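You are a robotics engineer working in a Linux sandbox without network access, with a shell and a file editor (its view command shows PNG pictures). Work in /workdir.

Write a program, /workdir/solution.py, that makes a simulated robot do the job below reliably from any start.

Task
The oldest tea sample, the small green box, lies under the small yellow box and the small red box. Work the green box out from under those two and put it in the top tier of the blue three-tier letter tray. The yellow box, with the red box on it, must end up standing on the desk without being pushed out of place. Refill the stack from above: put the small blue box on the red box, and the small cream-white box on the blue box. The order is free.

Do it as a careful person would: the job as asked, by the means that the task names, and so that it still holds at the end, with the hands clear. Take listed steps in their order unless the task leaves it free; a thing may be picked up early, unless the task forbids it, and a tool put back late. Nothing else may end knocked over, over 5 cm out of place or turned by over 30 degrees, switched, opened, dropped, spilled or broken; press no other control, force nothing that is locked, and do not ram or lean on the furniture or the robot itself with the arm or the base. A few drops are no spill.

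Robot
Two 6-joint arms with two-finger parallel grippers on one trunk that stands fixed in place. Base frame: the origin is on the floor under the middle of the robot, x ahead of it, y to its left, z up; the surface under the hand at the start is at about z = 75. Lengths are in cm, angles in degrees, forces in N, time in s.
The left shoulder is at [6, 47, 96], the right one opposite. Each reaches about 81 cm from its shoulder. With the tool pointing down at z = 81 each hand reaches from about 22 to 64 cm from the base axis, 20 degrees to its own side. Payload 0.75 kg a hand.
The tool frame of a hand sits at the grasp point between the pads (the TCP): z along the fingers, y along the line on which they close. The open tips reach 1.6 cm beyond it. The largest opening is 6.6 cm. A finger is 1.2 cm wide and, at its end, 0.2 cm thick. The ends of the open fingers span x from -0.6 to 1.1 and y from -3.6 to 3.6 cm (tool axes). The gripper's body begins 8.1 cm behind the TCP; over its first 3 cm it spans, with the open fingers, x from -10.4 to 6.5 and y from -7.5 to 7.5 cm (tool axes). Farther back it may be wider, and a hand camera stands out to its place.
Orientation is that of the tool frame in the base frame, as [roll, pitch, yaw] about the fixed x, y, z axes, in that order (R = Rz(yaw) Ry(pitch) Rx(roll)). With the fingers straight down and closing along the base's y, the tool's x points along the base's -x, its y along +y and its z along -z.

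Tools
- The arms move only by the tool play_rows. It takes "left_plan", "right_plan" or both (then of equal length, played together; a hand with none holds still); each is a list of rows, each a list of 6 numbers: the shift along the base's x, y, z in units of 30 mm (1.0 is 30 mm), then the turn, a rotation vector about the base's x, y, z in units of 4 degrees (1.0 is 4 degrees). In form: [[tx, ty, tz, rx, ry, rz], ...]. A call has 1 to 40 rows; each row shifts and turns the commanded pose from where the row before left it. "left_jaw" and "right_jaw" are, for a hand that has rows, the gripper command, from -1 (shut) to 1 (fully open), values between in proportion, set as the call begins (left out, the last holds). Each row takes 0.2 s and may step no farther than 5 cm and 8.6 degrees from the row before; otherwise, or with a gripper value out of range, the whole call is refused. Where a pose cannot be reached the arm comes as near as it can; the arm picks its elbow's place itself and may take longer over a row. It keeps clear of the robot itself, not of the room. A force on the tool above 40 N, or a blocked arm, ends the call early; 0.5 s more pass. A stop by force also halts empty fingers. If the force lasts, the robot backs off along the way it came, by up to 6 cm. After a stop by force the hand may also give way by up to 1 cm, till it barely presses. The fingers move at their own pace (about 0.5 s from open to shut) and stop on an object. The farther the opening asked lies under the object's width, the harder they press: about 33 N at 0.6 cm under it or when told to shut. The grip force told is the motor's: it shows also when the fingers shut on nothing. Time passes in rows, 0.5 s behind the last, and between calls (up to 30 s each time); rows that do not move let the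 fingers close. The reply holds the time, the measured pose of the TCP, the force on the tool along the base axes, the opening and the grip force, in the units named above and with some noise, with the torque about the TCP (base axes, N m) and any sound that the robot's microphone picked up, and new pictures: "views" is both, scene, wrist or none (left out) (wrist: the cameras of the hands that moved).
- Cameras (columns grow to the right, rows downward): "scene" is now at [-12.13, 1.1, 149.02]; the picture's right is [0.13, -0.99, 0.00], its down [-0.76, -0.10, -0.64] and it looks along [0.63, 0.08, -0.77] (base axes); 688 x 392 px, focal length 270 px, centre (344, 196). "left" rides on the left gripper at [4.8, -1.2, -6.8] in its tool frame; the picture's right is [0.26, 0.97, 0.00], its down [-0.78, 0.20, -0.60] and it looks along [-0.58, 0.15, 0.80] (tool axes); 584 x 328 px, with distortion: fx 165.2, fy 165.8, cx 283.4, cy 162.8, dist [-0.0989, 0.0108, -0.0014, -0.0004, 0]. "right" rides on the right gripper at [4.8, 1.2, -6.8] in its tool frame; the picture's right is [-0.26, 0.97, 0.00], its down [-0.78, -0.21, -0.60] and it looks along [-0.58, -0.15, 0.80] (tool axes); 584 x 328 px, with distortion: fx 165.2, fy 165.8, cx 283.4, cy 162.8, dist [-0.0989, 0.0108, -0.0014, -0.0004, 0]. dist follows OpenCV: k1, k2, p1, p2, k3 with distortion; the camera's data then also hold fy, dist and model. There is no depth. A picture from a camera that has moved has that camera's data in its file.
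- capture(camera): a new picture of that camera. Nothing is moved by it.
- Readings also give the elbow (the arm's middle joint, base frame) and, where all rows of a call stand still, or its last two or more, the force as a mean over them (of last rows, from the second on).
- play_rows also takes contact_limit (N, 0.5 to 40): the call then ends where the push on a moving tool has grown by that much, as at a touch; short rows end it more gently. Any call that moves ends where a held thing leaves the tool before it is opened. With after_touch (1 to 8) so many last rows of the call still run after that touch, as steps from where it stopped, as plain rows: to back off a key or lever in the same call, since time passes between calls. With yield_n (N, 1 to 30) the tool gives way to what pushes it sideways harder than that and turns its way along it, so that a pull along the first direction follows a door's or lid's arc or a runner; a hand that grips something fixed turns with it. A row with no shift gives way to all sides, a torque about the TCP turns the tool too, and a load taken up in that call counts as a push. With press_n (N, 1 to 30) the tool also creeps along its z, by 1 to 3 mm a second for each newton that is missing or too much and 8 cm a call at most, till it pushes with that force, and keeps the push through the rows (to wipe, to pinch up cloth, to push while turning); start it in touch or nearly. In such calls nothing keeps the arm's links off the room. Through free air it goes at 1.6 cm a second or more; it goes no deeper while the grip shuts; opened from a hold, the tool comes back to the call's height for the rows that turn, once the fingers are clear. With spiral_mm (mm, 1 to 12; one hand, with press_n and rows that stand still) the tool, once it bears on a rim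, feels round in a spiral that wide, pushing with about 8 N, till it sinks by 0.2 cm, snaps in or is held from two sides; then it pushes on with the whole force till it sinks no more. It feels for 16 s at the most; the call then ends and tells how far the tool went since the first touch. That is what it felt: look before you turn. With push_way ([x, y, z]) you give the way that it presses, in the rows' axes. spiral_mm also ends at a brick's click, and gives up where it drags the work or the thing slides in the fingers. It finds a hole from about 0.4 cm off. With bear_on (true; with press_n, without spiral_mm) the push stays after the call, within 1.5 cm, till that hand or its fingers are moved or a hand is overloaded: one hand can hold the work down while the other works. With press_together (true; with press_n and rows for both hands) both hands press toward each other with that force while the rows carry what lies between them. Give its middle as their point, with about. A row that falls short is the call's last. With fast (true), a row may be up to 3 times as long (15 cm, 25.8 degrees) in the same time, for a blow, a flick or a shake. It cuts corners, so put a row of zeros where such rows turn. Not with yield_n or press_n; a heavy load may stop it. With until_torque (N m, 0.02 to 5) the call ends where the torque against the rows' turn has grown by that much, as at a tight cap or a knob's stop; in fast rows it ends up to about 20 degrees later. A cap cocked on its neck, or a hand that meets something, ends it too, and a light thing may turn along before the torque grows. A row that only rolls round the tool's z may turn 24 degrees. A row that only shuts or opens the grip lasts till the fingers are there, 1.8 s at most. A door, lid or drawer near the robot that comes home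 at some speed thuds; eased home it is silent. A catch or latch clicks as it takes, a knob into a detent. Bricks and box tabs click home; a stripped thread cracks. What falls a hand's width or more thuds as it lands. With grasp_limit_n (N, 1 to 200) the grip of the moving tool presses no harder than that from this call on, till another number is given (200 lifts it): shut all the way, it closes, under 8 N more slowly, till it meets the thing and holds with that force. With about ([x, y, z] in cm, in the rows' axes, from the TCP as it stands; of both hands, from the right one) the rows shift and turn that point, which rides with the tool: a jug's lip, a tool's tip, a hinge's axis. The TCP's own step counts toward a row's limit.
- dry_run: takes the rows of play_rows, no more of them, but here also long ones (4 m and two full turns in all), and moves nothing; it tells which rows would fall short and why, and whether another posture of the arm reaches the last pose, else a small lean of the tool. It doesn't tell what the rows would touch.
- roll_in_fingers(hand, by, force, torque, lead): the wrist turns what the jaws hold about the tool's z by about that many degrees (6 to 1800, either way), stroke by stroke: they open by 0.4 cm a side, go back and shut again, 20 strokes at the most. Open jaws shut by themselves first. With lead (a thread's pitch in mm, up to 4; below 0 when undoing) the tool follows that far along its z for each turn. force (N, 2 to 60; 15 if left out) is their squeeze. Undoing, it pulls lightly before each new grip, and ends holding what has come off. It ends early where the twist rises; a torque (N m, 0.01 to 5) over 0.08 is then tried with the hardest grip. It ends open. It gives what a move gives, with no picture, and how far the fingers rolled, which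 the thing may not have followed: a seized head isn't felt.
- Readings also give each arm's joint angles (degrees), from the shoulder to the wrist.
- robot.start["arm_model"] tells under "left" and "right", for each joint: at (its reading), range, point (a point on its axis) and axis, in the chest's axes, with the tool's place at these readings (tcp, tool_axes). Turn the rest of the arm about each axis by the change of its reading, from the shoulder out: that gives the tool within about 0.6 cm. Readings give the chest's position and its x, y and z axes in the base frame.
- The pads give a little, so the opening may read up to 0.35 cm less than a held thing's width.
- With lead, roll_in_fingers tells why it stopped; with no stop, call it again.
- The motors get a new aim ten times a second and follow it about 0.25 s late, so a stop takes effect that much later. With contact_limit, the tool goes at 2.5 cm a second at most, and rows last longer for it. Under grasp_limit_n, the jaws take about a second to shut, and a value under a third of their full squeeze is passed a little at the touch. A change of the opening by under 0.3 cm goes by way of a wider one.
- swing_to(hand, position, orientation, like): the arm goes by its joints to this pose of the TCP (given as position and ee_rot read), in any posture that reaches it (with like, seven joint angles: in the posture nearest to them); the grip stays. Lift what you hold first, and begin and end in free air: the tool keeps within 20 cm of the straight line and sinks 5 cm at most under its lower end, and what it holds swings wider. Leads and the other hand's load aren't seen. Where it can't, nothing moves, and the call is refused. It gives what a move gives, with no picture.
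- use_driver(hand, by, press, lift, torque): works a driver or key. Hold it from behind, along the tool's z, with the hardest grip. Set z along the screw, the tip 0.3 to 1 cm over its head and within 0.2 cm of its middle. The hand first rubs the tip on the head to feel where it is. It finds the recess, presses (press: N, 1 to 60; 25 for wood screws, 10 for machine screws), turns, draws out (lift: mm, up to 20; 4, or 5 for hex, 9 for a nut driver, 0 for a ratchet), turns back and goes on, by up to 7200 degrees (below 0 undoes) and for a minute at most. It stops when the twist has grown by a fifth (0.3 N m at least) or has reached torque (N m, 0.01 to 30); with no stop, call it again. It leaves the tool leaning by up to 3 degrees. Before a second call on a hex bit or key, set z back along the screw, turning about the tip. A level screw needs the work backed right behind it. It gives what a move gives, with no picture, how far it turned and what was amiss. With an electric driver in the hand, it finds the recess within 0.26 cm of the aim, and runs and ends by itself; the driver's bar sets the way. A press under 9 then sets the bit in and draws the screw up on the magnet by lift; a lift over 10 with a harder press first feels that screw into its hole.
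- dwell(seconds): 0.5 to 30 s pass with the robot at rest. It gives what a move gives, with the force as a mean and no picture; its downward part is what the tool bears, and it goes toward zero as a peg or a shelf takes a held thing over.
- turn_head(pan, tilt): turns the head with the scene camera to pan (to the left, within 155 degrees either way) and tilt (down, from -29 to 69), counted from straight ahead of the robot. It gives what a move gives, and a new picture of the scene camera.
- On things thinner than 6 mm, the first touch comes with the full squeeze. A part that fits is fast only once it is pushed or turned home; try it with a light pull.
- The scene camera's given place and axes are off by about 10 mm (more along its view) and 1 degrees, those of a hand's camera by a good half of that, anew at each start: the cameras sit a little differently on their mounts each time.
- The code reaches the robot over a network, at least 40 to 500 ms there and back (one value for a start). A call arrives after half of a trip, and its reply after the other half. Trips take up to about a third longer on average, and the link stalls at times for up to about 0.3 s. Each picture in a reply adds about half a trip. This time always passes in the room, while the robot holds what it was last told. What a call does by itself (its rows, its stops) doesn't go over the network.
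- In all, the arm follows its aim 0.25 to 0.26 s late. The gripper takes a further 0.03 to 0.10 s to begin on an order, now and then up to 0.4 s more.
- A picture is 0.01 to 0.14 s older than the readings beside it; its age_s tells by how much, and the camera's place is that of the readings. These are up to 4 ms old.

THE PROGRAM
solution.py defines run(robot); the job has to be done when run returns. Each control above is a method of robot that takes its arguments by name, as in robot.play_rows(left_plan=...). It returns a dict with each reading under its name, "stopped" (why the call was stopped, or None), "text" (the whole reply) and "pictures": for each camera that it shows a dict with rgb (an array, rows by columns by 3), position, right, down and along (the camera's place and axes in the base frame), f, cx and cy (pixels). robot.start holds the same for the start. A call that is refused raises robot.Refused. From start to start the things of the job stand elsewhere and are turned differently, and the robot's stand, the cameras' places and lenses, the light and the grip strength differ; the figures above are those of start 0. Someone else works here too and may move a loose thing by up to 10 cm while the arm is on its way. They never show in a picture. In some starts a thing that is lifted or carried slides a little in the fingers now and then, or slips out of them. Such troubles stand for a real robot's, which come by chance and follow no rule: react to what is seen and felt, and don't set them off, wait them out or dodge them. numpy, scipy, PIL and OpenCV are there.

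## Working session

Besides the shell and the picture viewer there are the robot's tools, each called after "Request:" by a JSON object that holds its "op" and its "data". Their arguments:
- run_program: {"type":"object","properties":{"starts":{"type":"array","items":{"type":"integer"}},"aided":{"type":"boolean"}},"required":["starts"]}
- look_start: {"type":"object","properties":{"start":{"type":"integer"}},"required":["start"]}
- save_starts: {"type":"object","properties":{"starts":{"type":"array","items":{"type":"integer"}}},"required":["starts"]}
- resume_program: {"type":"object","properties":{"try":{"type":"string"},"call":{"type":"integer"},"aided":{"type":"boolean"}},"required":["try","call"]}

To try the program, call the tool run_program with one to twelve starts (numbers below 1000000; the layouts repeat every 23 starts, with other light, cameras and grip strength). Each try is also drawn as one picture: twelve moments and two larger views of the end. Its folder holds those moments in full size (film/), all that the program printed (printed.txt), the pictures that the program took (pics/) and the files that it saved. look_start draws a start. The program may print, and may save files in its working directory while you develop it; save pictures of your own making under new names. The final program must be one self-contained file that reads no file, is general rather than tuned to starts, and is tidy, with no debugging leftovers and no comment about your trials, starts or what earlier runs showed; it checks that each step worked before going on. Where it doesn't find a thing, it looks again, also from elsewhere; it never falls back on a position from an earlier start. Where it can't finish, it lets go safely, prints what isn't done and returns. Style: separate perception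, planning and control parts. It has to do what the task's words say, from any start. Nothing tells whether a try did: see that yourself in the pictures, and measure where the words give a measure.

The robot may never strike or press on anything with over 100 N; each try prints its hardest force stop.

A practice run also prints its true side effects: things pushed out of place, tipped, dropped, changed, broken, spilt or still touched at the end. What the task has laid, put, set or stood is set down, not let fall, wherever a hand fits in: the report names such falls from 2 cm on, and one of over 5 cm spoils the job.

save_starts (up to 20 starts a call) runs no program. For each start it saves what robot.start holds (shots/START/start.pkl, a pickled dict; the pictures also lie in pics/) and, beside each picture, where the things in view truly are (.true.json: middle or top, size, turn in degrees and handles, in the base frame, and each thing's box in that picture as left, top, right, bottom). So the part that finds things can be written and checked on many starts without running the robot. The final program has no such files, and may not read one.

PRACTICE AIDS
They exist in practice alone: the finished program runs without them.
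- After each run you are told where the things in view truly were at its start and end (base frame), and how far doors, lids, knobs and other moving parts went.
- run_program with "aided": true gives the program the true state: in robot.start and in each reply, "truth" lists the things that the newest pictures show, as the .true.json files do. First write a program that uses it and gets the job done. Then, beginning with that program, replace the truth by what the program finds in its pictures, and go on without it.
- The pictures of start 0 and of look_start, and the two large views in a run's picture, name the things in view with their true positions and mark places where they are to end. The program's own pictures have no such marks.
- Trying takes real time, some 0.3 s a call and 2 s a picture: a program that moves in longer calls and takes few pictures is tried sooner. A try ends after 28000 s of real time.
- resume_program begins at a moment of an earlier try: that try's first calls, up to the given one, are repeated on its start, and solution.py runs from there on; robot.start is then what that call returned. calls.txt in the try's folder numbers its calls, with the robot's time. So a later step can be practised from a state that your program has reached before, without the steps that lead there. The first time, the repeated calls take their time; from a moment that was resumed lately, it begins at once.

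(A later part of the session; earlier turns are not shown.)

```bash
cd /workdir && ls && wc -l src/* && cat build.sh fault.sh && ls runs | tail -30
```

```text
K.npy
K2.npy
build.sh
colours.py
dev_fault.py
dev_tail.py
devhead.py
ed.py
fault.sh
feas.py
fing.py
fing0.py
fing1.py
fric.py
fric2.py
fric3.py
geo0.py
lib.py
meanf.py
ov.py
pics
pl.py
pool.pkl
runs
shape.py
sheet.py
shots
show.py
shows.py
solution.py
src
src_v1
src_v2
src_v3
src_v4
src_v5
src_v6
start0
t_all.py
t_calls.py
t_cand.py
t_cap.py
t_cover.py
t_dbg.py
t_find.py
t_flip.py
t_gap.py
t_gap2.py
t_gate.py
t_lead.py
t_load.py
t_load2.py
t_map.py
t_nudge.py
t_obs.py
t_path.py
t_pl.py
t_plan.py
t_pool.py
t_pool2.py
t_re.py
t_re2.py
t_route.py
t_sep.py
t_seq.py
t_shove.py
t_slides.py
t_strain.py
t_tmp.py
t_vant.py
t_way.py
t_way2.py
t_wrist.py
tr.py
truecam.py
truthw.py
view
vis0.py
  267 src/a_geometry.py
  583 src/b_perception.py
  317 src/c_planning.py
  216 src/d_control.py
  506 src/e_task.py
 1889 total
#!/bin/bash
cd /workdir; cat src/[a-y]_*.py > solution.py
[ "$1" = final ] || cat dev_tail.py >> solution.py
python3 -c "import solution"
#!/bin/bash
cd /workdir; ./build.sh; echo "FAULT_LIST = $1" >> solution.py; cat dev_fault.py >> solution.py; python3 -c "import solution"
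020_start67
020_start68
020_start69
020_start70
020_start71
020_start73
021_start64
021_start65
021_start67
021_start69
021_start70
021_start71
021_start73
021_start74
021_start75
021_start76
021_start77
021_start78
022_start64
022_start67
022_start69
022_start73
022_start76
022_start77
022_start79
022_start80
022_start81
022_start82
022_start83
022_start84
```

```bash
cd /workdir && cat src/a_geometry.py src/b_perception.py
```

```text
"""Works the green tea box out from under its stack, files it in the letter tray, refills the stack.

The left hand holds the yellow box, with the red one on it, just clear of the green box while the
right hand slides that out, and then sets the two down where they stood. Every grip and set-down is
lined up with the hand's own camera. Lengths are in cm, angles in degrees, poses are 4 x 4 matrices.
"""
import copy
import itertools
from dataclasses import dataclass
from functools import partial

import cv2
import numpy as np
from scipy.spatial.transform import Rotation

# ======================================================================================
# Geometry
# ======================================================================================

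DESK = 75.0
BOX = np.array([3.75, 3.0, 2.25])      # half sizes of a tea box: length, width, height
TIER = np.array([12.0, 15.0, 2.5])     # half sizes of a tier of the tray
TIER_PITCH = 10.8
TOP_FLOOR = 2 * TIER_PITCH + 0.4       # heights of the top tier's floor and rim over the desk
TOP_RIM = 2 * TIER_PITCH + 2 * TIER[2]
OPEN = 6.6
HANDS = ("left", "right")
UP = np.array([0.0, 0.0, 1.0])

# Sections of a finger in the tool frame: z, x from, x to, inner and outer y beyond half the opening.
FINGER = np.array([[-7.5, -1.7, 2.1, 0.55, 2.55], [-5.6, -1.7, 2.1, 0.55, 2.55],
                   [-5.2, -2.6, 3.1, 0.55, 2.55], [-4.0, -2.5, 3.0, 0.45, 2.4],
                   [-2.0, -1.6, 2.0, 0.3, 1.8], [0.0, -0.9, 1.3, 0.1, 0.9],
                   [1.6, -0.4, 0.9, 0.0, 0.25]])
TIP = 1.6
PINCH = 0.8 * UP        # the middle of where the pads bear on a box


def unit(vectors):
    return vectors / np.linalg.norm(vectors, axis=-1, keepdims=True)


def rot(vector):
    return Rotation.from_rotvec(vector, degrees=True).as_matrix()


def rotvec(matrix):
    return Rotation.from_matrix(matrix).as_rotvec(degrees=True)


def frame(position=(0, 0, 0), rotation=np.eye(3)):
    pose = np.eye(4)
    pose[:3, :3], pose[:3, 3] = rotation, position
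    return pose


def level(position, yaw):
    return frame(position, rot([0, 0, yaw]))


def inverse(pose):
    return frame(-pose[:3, :3].T @ pose[:3, 3], pose[:3, :3].T)


def apply(pose, points):
    return points @ pose[:3, :3].T + pose[:3, 3]


def twist(step, pivot):
    """The motion that turns by step[3:] about the pivot and then shifts by step[:3]."""
    turn = rot(step[3:])
    return frame(pivot + step[:3] - turn @ pivot, turn)


def difference(start, end):
    """The shift and the rotation vector that lead from one pose to another."""
    return np.r_[end[:3, 3] - start[:3, 3], rotvec(end[:3, :3] @ start[:3, :3].T)]


def stepped(pose, step):
    return twist(np.asarray(step, float), pose[:3, 3]) @ pose


def shifted(pose, shift):
    return frame(pose[:3, 3] + shift, pose[:3, :3])


def between(start, end, pace):
    """Evenly spaced poses that lead from start to end, at most pace cm or twice as many degrees apart."""
    step = difference(start, end)
    count = max(1, int(np.ceil(max(np.linalg.norm(step[:3]), np.linalg.norm(step[3:]) / 2) / pace)))
    return [stepped(start, step * (index + 1) / count) for index in range(count)]


def offset(pose, back, side, up):
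    """The pose shifted backwards, to the left and up, as seen along its own heading."""
    return shifted(pose, rot([0, 0, heading(pose)]) @ (-back, side, up))


def heading(pose):
    """The direction in plan that lies square to the pose's y axis: a box's or a hand's yaw."""
    return np.degrees(np.arctan2(-pose[0, 1], pose[1, 1]))


def wrap(angle, period=360):
    return (angle + period / 2) % period - period / 2


def ramp(value, zero, one):
    return np.clip((value - zero) / (one - zero), 0, 1)


def shell(half, spacing=1.6):
    """Points on the surface of a cuboid."""
    axes = [np.linspace(-h, h, int(np.ceil(2 * h / spacing)) + 1) for h in half]
    points = np.stack(np.meshgrid(*axes), -1).reshape(-1, 3)
    return points[np.isclose(np.abs(points), half).any(1)]


def cuboid_edges(half):
    """For each edge of a cuboid: on which side of the middle it lies, its direction, points on it."""
    for axis, side, other_side in itertools.product(range(3), (-1, 1), (-1, 1)):
        signs, along, end = np.roll([0, side, other_side], axis), np.eye(3)[axis], half[axis] - 0.4
        yield signs, along, signs * half + np.linspace(-end, end, int(np.ceil(4 * end ** 0.7)))[:, None] * along


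BOX_POINTS = shell(BOX)
# A tier's edges, as points and directions; on its open side the upper edge is that of its floor.
TIER_EDGES = np.array([(point - (tuple(signs) == (0, 1, 1)) * (TOP_RIM - TOP_FLOOR) * UP, along)
                       for signs, along, points in cuboid_edges(TIER) for point in points])


class Thing:
    """A rigid thing made of cuboids, each given by its middle and its half sizes."""
    period = 180        # the turn in plan after which it looks the same

    def __init__(self, colour, pose, parts, doubt=(0.0, 0.0)):
        self.colour, self.pose = colour, pose
        self.parts = [(np.array(middle, float), np.array(half, float)) for middle, half in parts]
        self.doubt = doubt      # how well its place and its yaw are known

    @property
    def place(self):
        return self.pose[:3, 3]

    @property
    def foot(self):
        middle, half = self.parts[0]
        return self.place + (middle[2] - half[2]) * UP

    @property
    def top(self):
        """The height of the face on which something else could stand."""
        return self.foot[2] + 2 * self.parts[0][1][2]

    def at(self, pose):
        return type(self)(self.colour, pose, self.parts, self.doubt)

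    def moved(self, motion):
        return self.at(motion @ self.pose)

    def corners(self):
        signs = np.array(list(itertools.product((-1, 1), repeat=3)))
        return apply(self.pose, np.vstack([middle + signs * half for middle, half in self.parts]))

    def distance(self, points):
        """Signed distance of the points from its surface."""
        local = apply(inverse(self.pose), points)
        beyond = [np.abs(local - middle) - half for middle, half in self.parts]
        return np.min([np.linalg.norm(np.maximum(b, 0), axis=-1) + np.minimum(b.max(-1), 0)
                       for b in beyond], axis=0)

    def hides(self, eye, points):
        """Which of the points it hides from the eye."""
        back = inverse(self.pose)
        start = apply(back, eye)
        rays = apply(back, points) - start + 1e-9
        hidden = np.zeros(len(points), bool)
        for middle, half in self.parts:
            low, high = (middle - half + 0.08 - start) / rays, (middle + half - 0.08 - start) / rays
            enter, leave = np.minimum(low, high).max(1), np.maximum(low, high).min(1)
            hidden |= (enter < leave) & (enter > 0) & (enter < 1)
        return hidden

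    def edges(self, eye):
        """Points on the edges that face the eye, each with its edge's direction and, where the
        edge is part of the outline, the direction that leads out of the outline. That one fades
        as the face beside the edge is seen more and more aslant, for then its colour is lost."""
        found = []
        for middle, half in self.parts:
            seen_from = apply(inverse(self.pose), eye) - middle
            for signs, along, points in cuboid_edges(half):
                facing = (signs * seen_from - half) / np.linalg.norm(seen_from)
                faces = np.count_nonzero(facing > 0)
                if faces:
                    outward = unit(np.cross(along, signs * half - seen_from))
                    outward *= (faces == 1) * np.sign(outward @ signs) * ramp(facing.max(), 0.08, 0.28)
                    found += [(middle + point, along, outward) for point in points]
        points, along, outward = np.reshape(found, (-1, 3, 3)).transpose(1, 0, 2)
        turn = self.pose[:3, :3].T
        return apply(self.pose, points), along @ turn, outward @ turn


def tier_parts(height):
    """The floor and the three walls of a tier of the tray; it is open towards its own y."""
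    parts = []
    for axis, side in ((2, -1), (0, -1), (0, 1), (1, -1)):
        middle, half = (height + TIER[2]) * UP, TIER.copy()
        middle[axis] += side * (TIER[axis] - 0.2)
        half[axis] = 0.2
        parts.append((middle, half))
    return parts


class Tray(Thing):
    """The letter tray: to a hand it is a block with a rim, to a camera three tiers."""
    period = 360

    def edges(self, eye):
        eye, found = apply(inverse(self.pose), eye), []
        for height in TIER_PITCH * np.arange(3):
            points, along = TIER_EDGES[:, 0] + (height + TIER[2]) * UP, TIER_EDGES[:, 1]
            across = unit(np.cross(along, points - eye))
            tier = Thing(self.colour, np.eye(4), tier_parts(height))
            sides = [tier.hides(eye, eye + 9 * (points + 0.7 * side * across - eye)) for side in (-1, 1)]
            found.append((points, along, across * np.subtract(*sides, dtype=float)[:, None]))
        points, along, outward = (np.concatenate(column) for column in zip(*found))
        turn = self.pose[:3, :3].T
        return apply(self.pose, points), along @ turn, outward @ turn


def letter_tray(pose, doubt=(1.5, 3.0)):
    block = (TOP_FLOOR / 2 * UP, (*TIER[:2], TOP_FLOOR / 2))
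    return Tray("tray", pose, [block] + tier_parts(2 * TIER_PITCH)[1:], doubt)


def tea_box(colour, pose, doubt=(1.0, 5.0)):
    return Thing(colour, pose, [((0, 0, 0), BOX)], doubt)


def tipped(pitch):
    """The pose of a box that is tipped over one end, relative to the pose in which it lies flat."""
    return twist(np.r_[0, 0, 0, 0, pitch, 0], BOX * (np.sign(pitch), 0, -1))


def cuboid(pose, half):
    return Thing("dark", pose, [((0, 0, 0), half)])


DESKTOP = cuboid(frame((50, 0, DESK - 5)), (100, 100, 5))
# The plate on which the robot's own arms are mounted.
PLATE = cuboid(frame((-2.5, 0, 80.0)), (20, 48, 3.3))
# The space to the left of the stack where the desk's other things lie, relative to the stack's foot.
CLUTTER = cuboid(frame((14, 34.3, 4.0)), (15.5, 20, 6.2))
# A hand behind its fingers, in the tool frame: rail, motor, the two camera housings, wrist.
HOUSINGS = [cuboid(frame(middle, rot([0, lean, 0])), half) for middle, half, lean in (
    ((0.25, 0, -8.7), (1.95, 7.5, 1.2), 0), ((-0.65, 0, -11.45), (2.85, 2.5, 1.55), 0),
    ((5.1, 0, -8.0), (0.8, 2.2, 0.8), -36), ((-8.3, 0, -11.3), (2.1, 2.2, 1.3), 25),
    ((0, 0, -17.5), (2.6, 2.6, 4.5), 0))]


def hand_parts(pose, opening):
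    """A hand as cuboids, for the other hand to keep clear of and for cameras not to look through."""
    fingers = [cuboid(frame(((x0 + x1) / 2, side * (opening / 2 + y1 / 2), (z + upper[0]) / 2)),
                      ((x1 - x0) / 2, y1 / 2, (upper[0] - z) / 2))
               for (z, x0, x1, _, y1), upper in itertools.pairwise(FINGER[[0, 2, 4, 5, 6]]) for side in (-1, 1)]
    return [part.moved(pose) for part in fingers + HOUSINGS]


# ======================================================================================
# Perception
# ======================================================================================

# Corners of a fingertip's outline as the hand's camera sees it: x, y beyond half the opening, z.
TIP_OUTLINE = np.array([[1.54, 1.29, -1.5], [0.9, 0.0, 1.6], [-0.12, 0.0, 1.6], [-1.1, 0.21, -1.5]])
# The part of the desk that is searched for things: from, to.
SEARCHED = np.array([[19.0, -30.0], [75.0, 35.0]])


def sample(image, pixels):
    """The image's values at the pixels (an array of at least two dimensions plus u, v)."""
    shape = pixels.shape[:-1] + image.shape[2:]
    if not pixels.size:
        return np.zeros(shape)
    flat = pixels.reshape(len(pixels), -1, 2).astype(np.float32)
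    return cv2.remap(image, flat[..., 0], flat[..., 1], cv2.INTER_LINEAR).reshape(shape)


def colour_maps(image):
    """For each colour of the job, how well each pixel fits it (0 to 1)."""
    hue, sat, value = cv2.split(cv2.cvtColor(image / 255, cv2.COLOR_RGB2HSV))

    def band(low, high, soft):
        return ramp(np.abs(wrap(hue - (low + high) / 2)) - (high - low) / 2, soft, -soft)

    wooden = (hue > 30) & (hue < 50) & (sat > 0.35) & (sat < 0.7) & (value > 0.3)
    wood = np.median(sat[wooden]) if wooden.any() else 0.55
    lit = ramp(value, 0.06, 0.12)
    maps = {"red": band(-38, 16, 4) * ramp(sat, 0.14, 0.28) * lit,
            "green": band(60, 165, 5) * ramp(sat, 0.15, 0.28) * lit,
            "yellow": band(35, 60, 3) * ramp(sat, wood + 0.08, wood + 0.2) * lit,
            "blue": band(185, 220, 3) * ramp(sat, 0.12, 0.28) * lit,
            "tray": band(220, 250, 3) * ramp(sat, 0.22, 0.38) * lit,
            "dark": ramp(value * (1 + 2 * sat * band(15, 65, 5)), 0.6, 0.42)
            * ramp(value * sat, 0.16, 0.1)}
    tinted = np.max([maps["green"], maps["blue"], maps["tray"]], axis=0)
    maps["white"] = ramp(sat, 0.8 * wood, 0.55 * wood) * ramp(value, 0.25, 0.42) * (1 - tinted)
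    maps["grey"] = ramp(sat, 0.7 * wood, 0.45 * wood) * ramp(value, 0.15, 0.3)
    maps["shade"] = ramp(value, 0.36, 0.24)
    maps["glare"] = ramp(value, 0.75, 0.85) * ramp(sat, 0.3, 0.2)
    return {name: fit.astype(np.float32) for name, fit in maps.items()}


class Fingertips:
    """The outline of a hand's two fingertips, in the tool frame."""
    colour = "dark"

    def __init__(self, opening, pose=np.eye(4)):
        self.opening, self.pose = opening, pose

    def at(self, pose):
        return Fingertips(self.opening, pose)

    def hides(self, eye, points):
        return np.zeros(len(points), bool)

    def edges(self, eye):
        found = []
        for side, (start, end) in itertools.product((-1, 1), itertools.pairwise(TIP_OUTLINE)):
            start, end, middle = ((point + (0, self.opening / 2, 0)) * (1, side, 1)
                                  for point in (start, end, np.array([0.3, 0.5, 0.0])))
            along = (end - start) / np.linalg.norm(end - start)
            outward = np.cross(along, start - eye)
            outward *= np.sign(outward @ (start - middle)) / np.linalg.norm(outward)
            found += [(point, along, outward) for point in np.linspace(start, end, 12)[1:-1]]
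        return tuple(np.array(found).transpose(1, 0, 2))


class PlateFront(Thing):
    """The front edges of the robot's own plate: a landmark that every camera can see."""

    def edges(self, eye):
        points, along, outward = super().edges(eye)
        front = (points[:, 0] > self.place[0]) & (np.abs(along[:, 1]) > 0.9)
        return points[front], along[front], outward[front]


class View:
    """One picture, with its lens and what is derived from its pixels."""

    def __init__(self, picture):
        self.image = cv2.GaussianBlur(picture["rgb"].astype(np.float32), (0, 0), 0.6)
        self.size = np.array(self.image.shape[1::-1])
        self.focal = np.array([picture["f"], picture.get("fy", picture["f"])])
        self.centre = np.array([picture["cx"], picture["cy"]])
        self.dist = np.array(picture.get("dist", np.zeros(5)), float)
< truncated lines 357-573 >
...re", -1) & beside("glare", 1)), 0.6 * match.seen)
        match.support = (match.seen + shaded) / max(lengths.sum() - dazzled, 1)
        for colour in sorted(set(colours)):
            own = lengths * (colours == colour)
            if own.sum() > 8 and max(own @ good, own @ beside(colour, -1)) < 0.2 * own.sum():
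                match.missing += (colour,)
        return match

    def track(self, state=None):
        """The group's match in the picture, or None where too little of it is in view."""
        if state is None:
            state, _ = self.search()
        for reach in (4.0, 3.0, 2.2, 1.6, 1.3, 1.2):
            match = self.pair(state, reach)
            if match is None:
                return None
            state = adjust(self.view, self.camera, [match], state, reach / 2.5)[0]
        return self.pair(state, 1.2)


def adjust(view, camera, matches, state, tolerance=0.6):
    """Robust least squares for the camera's error and that of each matched group.

    Returns these errors, in units of their sigmas, and their covariance."""
    def misses(match, state):
        relative = inverse(match.group.motion(state[6:])) @ camera.motion(state[:6]) @ camera.pose
        return ((view.project(relative, match.points) - match.pixels) * match.normals).sum(1)

    state = state.copy()
    for _ in range(4):
        normal, slope = np.eye(len(state)), state.copy()
        for index, match in enumerate(matches):
            own = np.r_[0:6, 6 + 6 * index:12 + 6 * index]
            miss = misses(match, state[own])
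            jacobian = np.array([misses(match, state[own] + 1e-4 * step) - miss
                                 for step in np.eye(12)]).T / 1e-4
            weights = 2 * match.weights / (1 + (miss / (1.5 * tolerance)) ** 2)
            normal[np.ix_(own, own)] += jacobian.T @ (jacobian * weights[:, None])
            slope[own] += jacobian.T @ (weights * miss)
        state -= np.linalg.solve(normal, slope)
    return state, np.linalg.inv(normal)


def fuse(view, camera, matches):
    """Settles all matches of a picture together, and takes out of the dict any that doesn't go with
    the rest. Returns the camera's error and its doubt."""
    state = np.zeros(6 + 6 * len(matches))
    for tolerance in (30, 5, 1.5, 0.6):
        state, cover = adjust(view, camera, matches.values(), state, tolerance)
    errors, sigmas = state[6:].reshape(-1, 6), np.sqrt(np.diag(cover)).reshape(-1, 6)
    strains = np.linalg.norm(errors, axis=1)
    if (strains > 3.5).any():
        del matches[list(matches)[strains.argmax()]]
        return fuse(view, camera, matches)
    for match, own, sigma in zip(matches.values(), errors, sigmas[1:]):
        match.state, match.doubt = np.r_[state[:6], own], sigma * match.group.sigma
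    return camera.motion(state[:6]), sigmas[0] * camera.sigma


def best_match(matches, bias=1.2):
    """The best of the good matches; a later one has to be clearly better than the first."""
    matches = [match for match in matches if match and match.good]
    return max(matches, key=lambda match: match.merit * (bias if match is matches[0] else 1), default=None)


def calibrate(view, mount, opening):
    """The camera's true place on its hand, from where the fingertips show; None if they don't."""
    camera = Guess(mount, spread(0.45, 0.55), mount[:3, 3])
    tracker = Tracker(view, camera, [Fingertips(opening)], Guess(np.eye(4), np.zeros(6), np.zeros(3)))
    best = max(filter(None, (tracker.track() for _ in range(4))), key=lambda match: match.seen, default=None)
    return camera.motion(best.state[:6]) @ mount if best and best.support > 0.8 else None


def likely_places(view, camera, things, support):
    """Where on the support the picture shows patches of the things' colours, of about their size."""
    height = support.top
    grid = np.stack(np.meshgrid(*(np.arange(*span, 0.5) for span in SEARCHED.T), [height]), -1)[:, :, 0]
    towards = camera[:3, 3] - np.r_[SEARCHED.mean(0), height]
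    score = 1.0
    for thing in things:
        eye = thing.place + towards
        points = thing.edges(eye)[0]
        points = points[~np.any([other.hides(eye, points) for other in things], axis=0)]
        local = apply(inverse(camera), grid + points.mean(0) - things[0].foot)
        fit = sample(view.pure[thing.colour], view.pixels(local)) * (local[..., 2] > 1)
        size = 2 * thing.parts[0][1][:2].min()
        score = score * np.maximum(cv2.GaussianBlur(fit, (0, 0), size / 2)
                                   - 0.7 * cv2.GaussianBlur(fit, (0, 0), size * 1.5), 0)
    score *= support.distance(grid - 0.1 * UP) < 0
    peaks = (score == cv2.dilate(score, np.ones((7, 7)))) & (score > 0.04 ** len(things))
    return grid[peaks][np.argsort(-score[peaks])[:5]]


def locate(view, camera, things, support, blockers):
    """Searches the top of the support for a group of things, and yields a fit for each likely pose."""
    first = things[0]
    foot, sigma = level(first.foot, heading(first.pose)), planar(1 + first.parts[0][1][:2].min() / 4, 15)
    for place in likely_places(view, camera.pose, things, support):
        for yaw in range(0, first.period, 45):
            guess = Guess(level(place, yaw) @ inverse(foot), sigma, place)
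            yield Tracker(view, camera, [thing.moved(guess.pose) for thing in things], guess, blockers).track()


def refit_load(view, mount, boxes):
    """The boxes in a hand, given in the tool frame, as the picture shows them: they may have slid
    down between the pads, or swung about them."""
    camera = Guess(mount, spread(0.03, 0.15), mount[:3, 3])
    slides = [(drop, 0, np.zeros(12)) for drop in (0, 0.5, 1, 1.5, 2)]
    widest = 75 if len(boxes) == 1 else 15
    swings = [(drop, swing, state) for swing in sorted(range(-widest, widest + 1, 15), key=abs)
              for drop, state in ((0.6, np.zeros(12)), (0.6, None), (1.8, None))]
    best, best_merit = boxes, 0
    for drop, swing, state in slides + swings:
        slide = Guess(twist(np.r_[-drop * boxes[0].pose[:3, 2], 0, swing, 0], PINCH),
                      np.array([0.5, 0.1, 0.5, 1, 6, 1]), PINCH)
        match = Tracker(view, camera, [box.moved(slide.pose) for box in boxes], slide).track(state)
        if not (match and match.good):
            continue
        fitted = [box.moved(match.motion) for box in boxes]
        swung = np.linalg.norm(rotvec(match.motion[:3, :3]))
        merit = match.support * match.traced ** 2 * match.seen ** 0.25 / (1 + swung / 300)
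        if merit > best_merit and fitted[0].distance(TIP * UP) < 1:
            best, best_merit = fitted, merit
            if swung < 5 and match.support > 0.87 and match.traced > 0.78:
                break
    return best


class World:
    """What is known of the things that stand on the desk, by colour."""

    def __init__(self):
        self.fixed = [PLATE]    # what is in the way but isn't looked for
        self.things = {}
        self.groups = []        # colours of the things that stand together, from the bottom up
        self.lost = set()       # colours of the things that weren't seen where they are believed to be

    def __getitem__(self, colour):
        return self.things[colour]

    def add(self, thing, on=None):
        self.things[thing.colour] = thing
        if on:
            self.group_of(on).append(thing.colour)
        else:
            self.groups.append([thing.colour])

    def add_pile(self, colours, pose, doubt):
        """Adds boxes that stand squarely on one another, the lowest at that pose."""
        for tier, colour in enumerate(colours):
            self.add(tea_box(colour, shifted(pose, 2 * BOX[2] * tier * UP), doubt), colours[0] if tier else None)

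    def remove(self, colour):
        self.group_of(colour).remove(colour)
        self.groups = [group for group in self.groups if group]
        return self.things.pop(colour)

    def single_out(self, colour):
        """Lets a box be looked for and followed on its own, apart from its group."""
        self.add(self.remove(colour))

    def having(self, thing):
        """The world as it would be with that thing moved there."""
        world = copy.deepcopy(self)
        world.things[thing.colour] = thing
        return world

    def group_of(self, colour):
        return next(group for group in self.groups if colour in group)

    def above(self, colour):
        """The colours of the boxes that stand on that one, from the bottom up."""
        group = self.group_of(colour)
        return group[group.index(colour) + 1:]

    def under(self, colour):
        """The colour of the thing that bears a box's middle; None for the desk."""
        below = self[colour].foot - 0.2 * UP
        return next((thing.colour for thing in self.placed(colour) if thing.distance(below) < 0), None)

    def landing(self, place):
        """The highest level on which a box that falls from there may come to rest."""
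        return max(thing.top for thing in [DESKTOP] + self.placed()
                   if thing is DESKTOP or thing.top < place[2] and thing.distance(np.r_[place[:2], thing.top]) < 5)

    def could_stand(self, thing):
        """Whether that thing would be borne by something at its place, and not lie within another."""
        others = [DESKTOP] + self.obstacles(thing.colour)
        return (any(other.distance(thing.foot - 0.2 * UP) < 0 for other in others)
                and all(other.distance(thing.place) > 1 for other in self.placed(thing.colour)))

    def regroup(self):
        """Groups the boxes anew by what they are seen to stand on."""
        found = sorted(self.placed(), key=lambda thing: thing.place[2])
        for thing in found:
            base = self.under(thing.colour)
            self.add(self.remove(thing.colour), None if base == "tray" else base)

    def placed(self, *colours):
        """The things whose place is known, but for those named."""
        return [thing for colour, thing in self.things.items() if colour not in self.lost.union(colours)]

    def obstacles(self, *colours):
        """All that a hand must keep clear of, but for the things named."""
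        return self.fixed + [thing for colour, thing in self.things.items() if colour not in colours]

    def tracks(self, view, camera, group, blockers, slack):
        """Fits of a group about where it is believed to be, if enough of it should be in view."""
        things = [self[colour] for colour in group]
        guess = Guess(np.eye(4), slack * planar(*things[0].doubt), things[0].place, slack)
        tracker = Tracker(view, camera, things, guess, blockers)
        if len(tracker.edges(np.zeros(12))[1]) >= 12:
            yield tracker.track()
            if slack > 1:
                yield tracker.track(np.zeros(12))

    def turned(self, view, camera, colour, blockers):
        """A clear fit of a box given a quarter turn, if any: from afar, its length passes for its width."""
        box = self[colour]
        guess = Guess(twist(np.r_[0, 0, 0, 90 * UP], box.place), planar(1.0, 6.0), box.place)
        match = Tracker(view, camera, [box.moved(guess.pose)], guess, blockers).track()
        return match if match and match.support > 0.8 and match.seen > 15 else None

    def seek(self, view, camera, group, blockers):
        """Fits of a group anywhere on the desk, or on top of something that it can have fallen on."""
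        things = [self[colour] for colour in group]
        tops = [thing for thing in self.placed(*group) if not self.above(thing.colour)]
        for support in [DESKTOP] + tops:
            if support.top < things[0].foot[2] + 1:
                yield from locate(view, camera, things, support, blockers)

    def fit_singly(self, view, camera, colours, hands):
        """Updates each of these boxes apart from its group, where enough of it shows."""
        for colour in colours:
            if match := best_match(self.tracks(view, camera, [colour], [PLATE, *self.placed(colour), *hands], 1.5)):
                self.things[colour] = self[colour].moved(match.motion)

    def observe(self, view, camera, hands=(), sought=()):
        """Updates the things from one picture. The sought ones may be anywhere.

        Returns the colours seen, the camera's error and the doubt that is left about it."""
        plate = Tracker(view, camera, [PlateFront("dark", PLATE.pose, PLATE.parts)],
                        Guess(np.eye(4), planar(0.2, 0.2), PLATE.place), [*self.placed(), *hands]).track()
        found = {(): plate} if plate and plate.good else {}
        groups = {tuple(group): [PLATE, *self.placed(*group), *hands] for group in self.groups}
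        for group, blockers in groups.items():
            if group[0] not in self.lost and (match := best_match(self.tracks(view, camera, group, blockers, 1))):
                found[group] = match
        # What is seen beyond doubt tells where the camera is, which helps with the rest.
        firm = {group: match for group, match in found.items() if match.support >= 0.8}
        weak = {group: match for group, match in found.items() if group not in firm}
        motion, doubt = fuse(view, camera, firm)
        known = Guess(motion @ camera.pose, np.maximum(doubt, camera.sigma / 3), camera.pivot)
        found = {group: match for group, match in firm.items() if not group}
        for group, blockers in groups.items():
            lost, wanted = group[0] in self.lost, set(group) & set(sought)
            if lost and not wanted:
                continue
            match = firm.get(group) or best_match([weak.get(group), *self.tracks(view, known, group, blockers, 2.5)])
            if len(group) == 1 and group != ("tray",) and (not match or match.support < 0.9):
                match = best_match([match, self.turned(view, known, group[0], blockers)], bias=1.3)
            in_view = view.shows(known.pose, self[group[-1]].corners(), blockers).all()
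            if lost or (wanted and in_view and (not match or match.support < 0.75)):
                fits = [fit for fit in (match, *self.seek(view, known, group, blockers))
                        if fit and self.could_stand(self[group[0]].moved(fit.motion))]
                match = best_match(fits, bias=1.5 if match in fits and not lost else 1)
            if match:
                found[group] = match
        motion, doubt = fuse(view, camera, found)
        for group, match in found.items():
            away = np.linalg.norm(match.group.pivot[:2] - camera.pose[:2, 3]) + camera.pose[2, 3] - DESK
            self.lost -= set(group)
            for colour in group:
                self.things[colour] = self[colour].moved(match.motion)
                self[colour].doubt = (max(*match.doubt[:2], 0.2 + 0.008 * away),
                                      max(match.doubt[5], 1 + 0.03 * away))
        seen = {colour: match for group, match in found.items() for colour in group if colour not in match.missing}
        return seen, motion, doubt
```

```bash
cd /workdir && cp -r src src_v7 && sed -n 85,312p src/b_perception.py
```

```text
        self.image = cv2.GaussianBlur(picture["rgb"].astype(np.float32), (0, 0), 0.6)
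        self.size = np.array(self.image.shape[1::-1])
        self.focal = np.array([picture["f"], picture.get("fy", picture["f"])])
        self.centre = np.array([picture["cx"], picture["cy"]])
        self.dist = np.array(picture.get("dist", np.zeros(5)), float)
        axes = np.array([picture["right"], picture["down"], picture["along"]]).T
        self.stated = frame(picture["position"], Rotation.from_matrix(axes).as_matrix())
        self.pure = colour_maps(self.image)
        # Labels, glare and deep shade take a box's colour away, so grey counts by half.
        self.colours = {name: fit if name in ("white", "dark") else np.maximum(fit, self.pure["grey"] / 2)
                        for name, fit in self.pure.items()}
        self.gradient = [cv2.Sobel(self.image, cv2.CV_32F, *order) / 8 for order in ((1, 0), (0, 1))]
        self.free_depth = np.full(self.image.shape[:2], 1e3, np.float32)

    def pixels(self, local):
        """Projects points given in the camera's own frame."""
        depth = np.maximum(local[..., 2], 0.05)
        x, y = (np.clip(local[..., axis] / depth, -4, 4) for axis in (0, 1))
        k1, k2, p1, p2, k3 = self.dist
        r2 = x * x + y * y
        gain = 1 + r2 * (k1 + r2 * (k2 + r2 * k3))
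        bent = np.stack([x * gain + 2 * p1 * x * y + p2 * (r2 + 2 * x * x),
                         y * gain + 2 * p2 * x * y + p1 * (r2 + 2 * y * y)], -1)
        return bent * self.focal + self.centre

    def project(self, camera, points):
        return self.pixels(apply(inverse(camera), points))

    def mask(self, mount, corners):
        """Notes where, and from what depth on, a convex body on the hand blocks the view."""
        local = apply(inverse(mount), corners)
        depth = np.full_like(self.free_depth, 1e3)
        hull = cv2.convexHull(np.round(self.pixels(local)).astype(np.int32))
        cv2.fillConvexPoly(depth, hull, float(local[:, 2].mean()))
        self.free_depth = np.minimum(self.free_depth, cv2.erode(depth, np.ones((7, 7))))

    def mask_hand(self, mount, opening, boxes=()):
        """Notes anew where the fingers, and the boxes in them, block the view."""
        self.free_depth[:] = 1e3
        for side, sections in itertools.product((-1, 1), itertools.pairwise(FINGER)):
            self.mask(mount, np.array([(x, side * (opening / 2 + y), z) for z, *span in sections
                                       for x in span[:2] for y in span[2:]]))
        for box in boxes:
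            self.mask(mount, box.corners())

    def shows(self, camera, points, blockers):
        """Which of the points lie in the picture with nothing known in front of them."""
        local = apply(inverse(camera), points)
        pixels = self.pixels(local)
        shown = (local[:, 2] > 1) & (pixels > 3).all(1) & (pixels < self.size - 4).all(1)
        shown &= sample(self.free_depth, pixels[:, None])[:, 0] > local[:, 2]
        for thing in blockers:
            shown &= ~thing.hides(camera[:3, 3], points)
        return shown

    def extent(self, camera, thing, blockers):
        """How many pixels across the part of the thing would be that such a picture shows."""
        middle, half = thing.parts[0]
        points = apply(thing.pose, middle + shell(half, half.min() / 1.5))
        pixels = self.project(camera, points[self.shows(camera, points, blockers + [thing])])
        return np.sqrt(cv2.contourArea(cv2.convexHull(pixels.astype(np.float32)))) if len(pixels) > 2 else 0.0


@dataclass
class Guess:
    """A pose as expected: how far it may be off (shift, turn), and the point it would turn about."""
    pose: np.ndarray
    sigma: np.ndarray
    pivot: np.ndarray
    slack: float = 1.0      # how many times wider the sigmas are than is truly expected

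    def motion(self, step):
        return twist(step * self.sigma, self.pivot)


def spread(shift, turn):
    return np.repeat([shift, turn], 3).astype(float)


def planar(shift, turn):
    return np.array([shift, shift, 0, 0, 0, turn], float)


@dataclass(eq=False)
class Match:
    """Edges of a group of things, paired with edges in a picture."""
    points: np.ndarray      # on the things, as they were expected to lie
    pixels: np.ndarray
    normals: np.ndarray
    weights: np.ndarray
    group: Guess
    state: np.ndarray       # errors of the camera and of the group, in units of their sigmas
    support: float = 0.0    # share of the outline in view that the picture bears out
    seen: float = 0.0       # length of outline borne out, in sample points
    traced: float = 0.0     # share of all edges in view, inner ones too, that lie on edges of the picture
    missing: tuple = ()     # colours of the things that should show but don't
    doubt: np.ndarray = None

    @property
    def surprise(self):
        return np.linalg.norm(self.state * np.repeat([1, self.group.slack], 6))

    @property
    def good(self):
        """The more a match differs from what was expected, the more outline must bear it out."""
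        return self.support > 0.55 and self.seen > 9 and self.surprise < 2.7 + self.support * self.seen / 10

    @property
    def merit(self):
        return self.support ** 2 * self.seen / (1 + (self.surprise / 8) ** 2)

    @property
    def motion(self):
        """What takes the group from where it was believed to where it is seen."""
        return self.group.motion(self.state[6:]) @ self.group.pose


class Tracker:
    """Fits the edges of a rigid group of things to one picture."""

    def __init__(self, view, camera, things, group, blockers=()):
        self.view, self.camera, self.things, self.group = view, camera, things, group
        self.blockers = list(blockers)
        self.random = np.random.default_rng(0)

    def edges(self, state, in_view=True):
        """The camera relative to the unmoved group, and the edge points that it would see."""
        camera = self.camera.motion(state[:6]) @ self.camera.pose
        back = inverse(self.group.motion(state[6:]))
        camera, blockers = back @ camera, [thing.moved(back) for thing in self.blockers]
        found = [thing.edges(camera[:3, 3]) for thing in self.things]
        colours = np.repeat([thing.colour for thing in self.things], [len(own[0]) for own in found])
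        points, along, outward = (np.concatenate(column) for column in zip(*found))
        if in_view:
            keep = self.view.shows(camera, points, self.things + blockers)
        else:
            keep = ~np.any([t.hides(camera[:3, 3], points) for t in self.things + blockers], axis=0)
            local = apply(inverse(camera), points)
            keep &= (local[:, 2] > 1) & (abs(self.view.pixels(local) - self.view.size / 2)
                                         < self.view.size / 2 + 30).all(1)
        for thing in self.things:
            keep &= (colours == thing.colour) | ~thing.hides(camera[:3, 3], points - 0.2 * outward)
        return camera, points[keep], along[keep], outward[keep], colours[keep]

    def project_many(self, states, points):
        eye, group = states[:, :6] * self.camera.sigma, states[:, 6:] * self.group.sigma
        moved = (points - self.group.pivot) @ rot(group[:, 3:]).transpose(0, 2, 1)
        moved += (self.group.pivot + group[:, :3] - eye[:, :3] - self.camera.pivot)[:, None]
        return self.view.pixels(apply(inverse(self.camera.pose),
                                      moved @ rot(eye[:, 3:]) + self.camera.pivot))

    def search(self, widths=(1.3, 1.0, 0.7, 0.5, 0.35, 0.25), count=700):
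        """Cross-entropy search for the state whose outline best encloses the things' colours."""
        mean, cover, best = np.zeros(12), np.eye(12) * 1.5, 0.0
        for width in widths:
            camera, points, _, outward, colours = self.edges(mean, in_view=False)
            outline = np.flatnonzero(outward.any(1))
            if len(outline) < 6:
                return mean, 0.0
            outline = outline[::1 + len(outline) // 70]
            points, outward, colours = points[outline], outward[outline], colours[outline]
            depths = apply(inverse(camera), points)[:, 2]
            reach = max(1.3, width * self.view.focal[0] / np.median(depths))
            offsets = outward * (reach * depths / self.view.focal[0])[:, None]
            known = (self.view.free_depth > depths.min()).astype(np.float32)
            states = self.random.multivariate_normal(mean, cover, count, method="cholesky")
            scores = -0.004 * (states ** 2).sum(1)
            for colour in sorted(set(colours)):
                own = colours == colour
                blurred = cv2.GaussianBlur(self.view.colours[colour], (0, 0), reach / 2)
                inner, outer = (sample(np.dstack([blurred, known]),
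                                       self.project_many(states, points[own] + sign * offsets[own]))
                                for sign in (-1, 1))
                contrast = (inner[..., 0] - outer[..., 0]) * inner[..., 1] * outer[..., 1]
                scores += contrast.sum(1) / len(points)
            elite = np.argsort(-scores)[:count // 16]
            mean, best = states[elite].mean(0), scores[elite[0]]
            cover = 1.3 * np.cov(states[elite].T) + 0.08 * cover
        return mean, best

    def pair(self, state, reach):
        """Pairs each edge point with the likeliest edge across it in the picture."""
        camera, points, along, outward, colours = self.edges(state)
        if len(points) < 8:
            return None
        view = self.view
        pixels = view.project(camera, points)
        tangents = view.project(camera, points + 0.02 * along) - pixels
        lengths = np.linalg.norm(tangents, axis=1)
        tangents /= lengths[:, None] + 1e-9
        normals = tangents[:, ::-1] * (1, -1)
        flip = ((view.project(camera, points + 0.02 * outward) - pixels) * normals).sum(1) < 0
        normals[flip] *= -1
        offsets = np.arange(-8, 8.01, 0.25)
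        line = pixels[:, None] + offsets[:, None] * normals[:, None]
        across = sum(sample(view.gradient[axis], line + side * tangents[:, None]) * normals[:, None, [axis]]
                     for axis in (0, 1) for side in (-1, 0, 1))
        strength = np.linalg.norm(across, axis=-1) / 3
        peaks = (strength >= np.roll(strength, 1, 1)) & (strength >= np.roll(strength, -1, 1))
        outline = outward.any(1)
        inner, outer = np.zeros((2,) + strength.shape)
        for colour in set(colours):
            own = colours == colour
            inner[own], outer[own] = (sample(view.colours[colour], line[own] + side * normals[own, None])
                                      for side in (-2, 2))
        fits = np.where(outline[:, None], (0.15 + 0.85 * inner) * (1 - 0.6 * outer), 0.4)
        merit = peaks * fits * strength / (strength + 12)
        chosen = np.arange(len(points)), (merit * np.exp(-0.5 * (offsets / reach) ** 2)).argmax(1)
        density = np.minimum(1, lengths / 0.02 / 3)
        match = Match(points, line[chosen], normals, merit[chosen] * density, self.group, state)

        def beside(name, side):
            return sample(view.pure[name], (pixels + 2.5 * side * normals)[:, None])[:, 0] > 0.5

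        slack = np.maximum(1.3, 0.12 * view.focal[0] / apply(inverse(camera), points)[:, 2])
        sharp = (np.abs(offsets[chosen[1]]) <= slack) & (strength[chosen] > 5 + 10 * ramp(outer[chosen], 0.5, 0.9))
        good = sharp & (inner[chosen] > 0.3)
        lengths = density * np.linalg.norm(outward, axis=1)
        match.seen = lengths @ good
        match.traced = density @ sharp / density.sum()
        shaded = min(lengths @ (sharp & ~good & beside("shade", -1)), 0.6 * match.seen)
        dazzled = min(lengths @ (~good & beside("glare", -1) & beside("glare", 1)), 0.6 * match.seen)
        match.support = (match.seen + shaded) / max(lengths.sum() - dazzled, 1)
        for colour in sorted(set(colours)):
            own = lengths * (colours == colour)
            if own.sum() > 8 and max(own @ good, own @ beside(colour, -1)) < 0.2 * own.sum():
                match.missing += (colour,)
        return match
```

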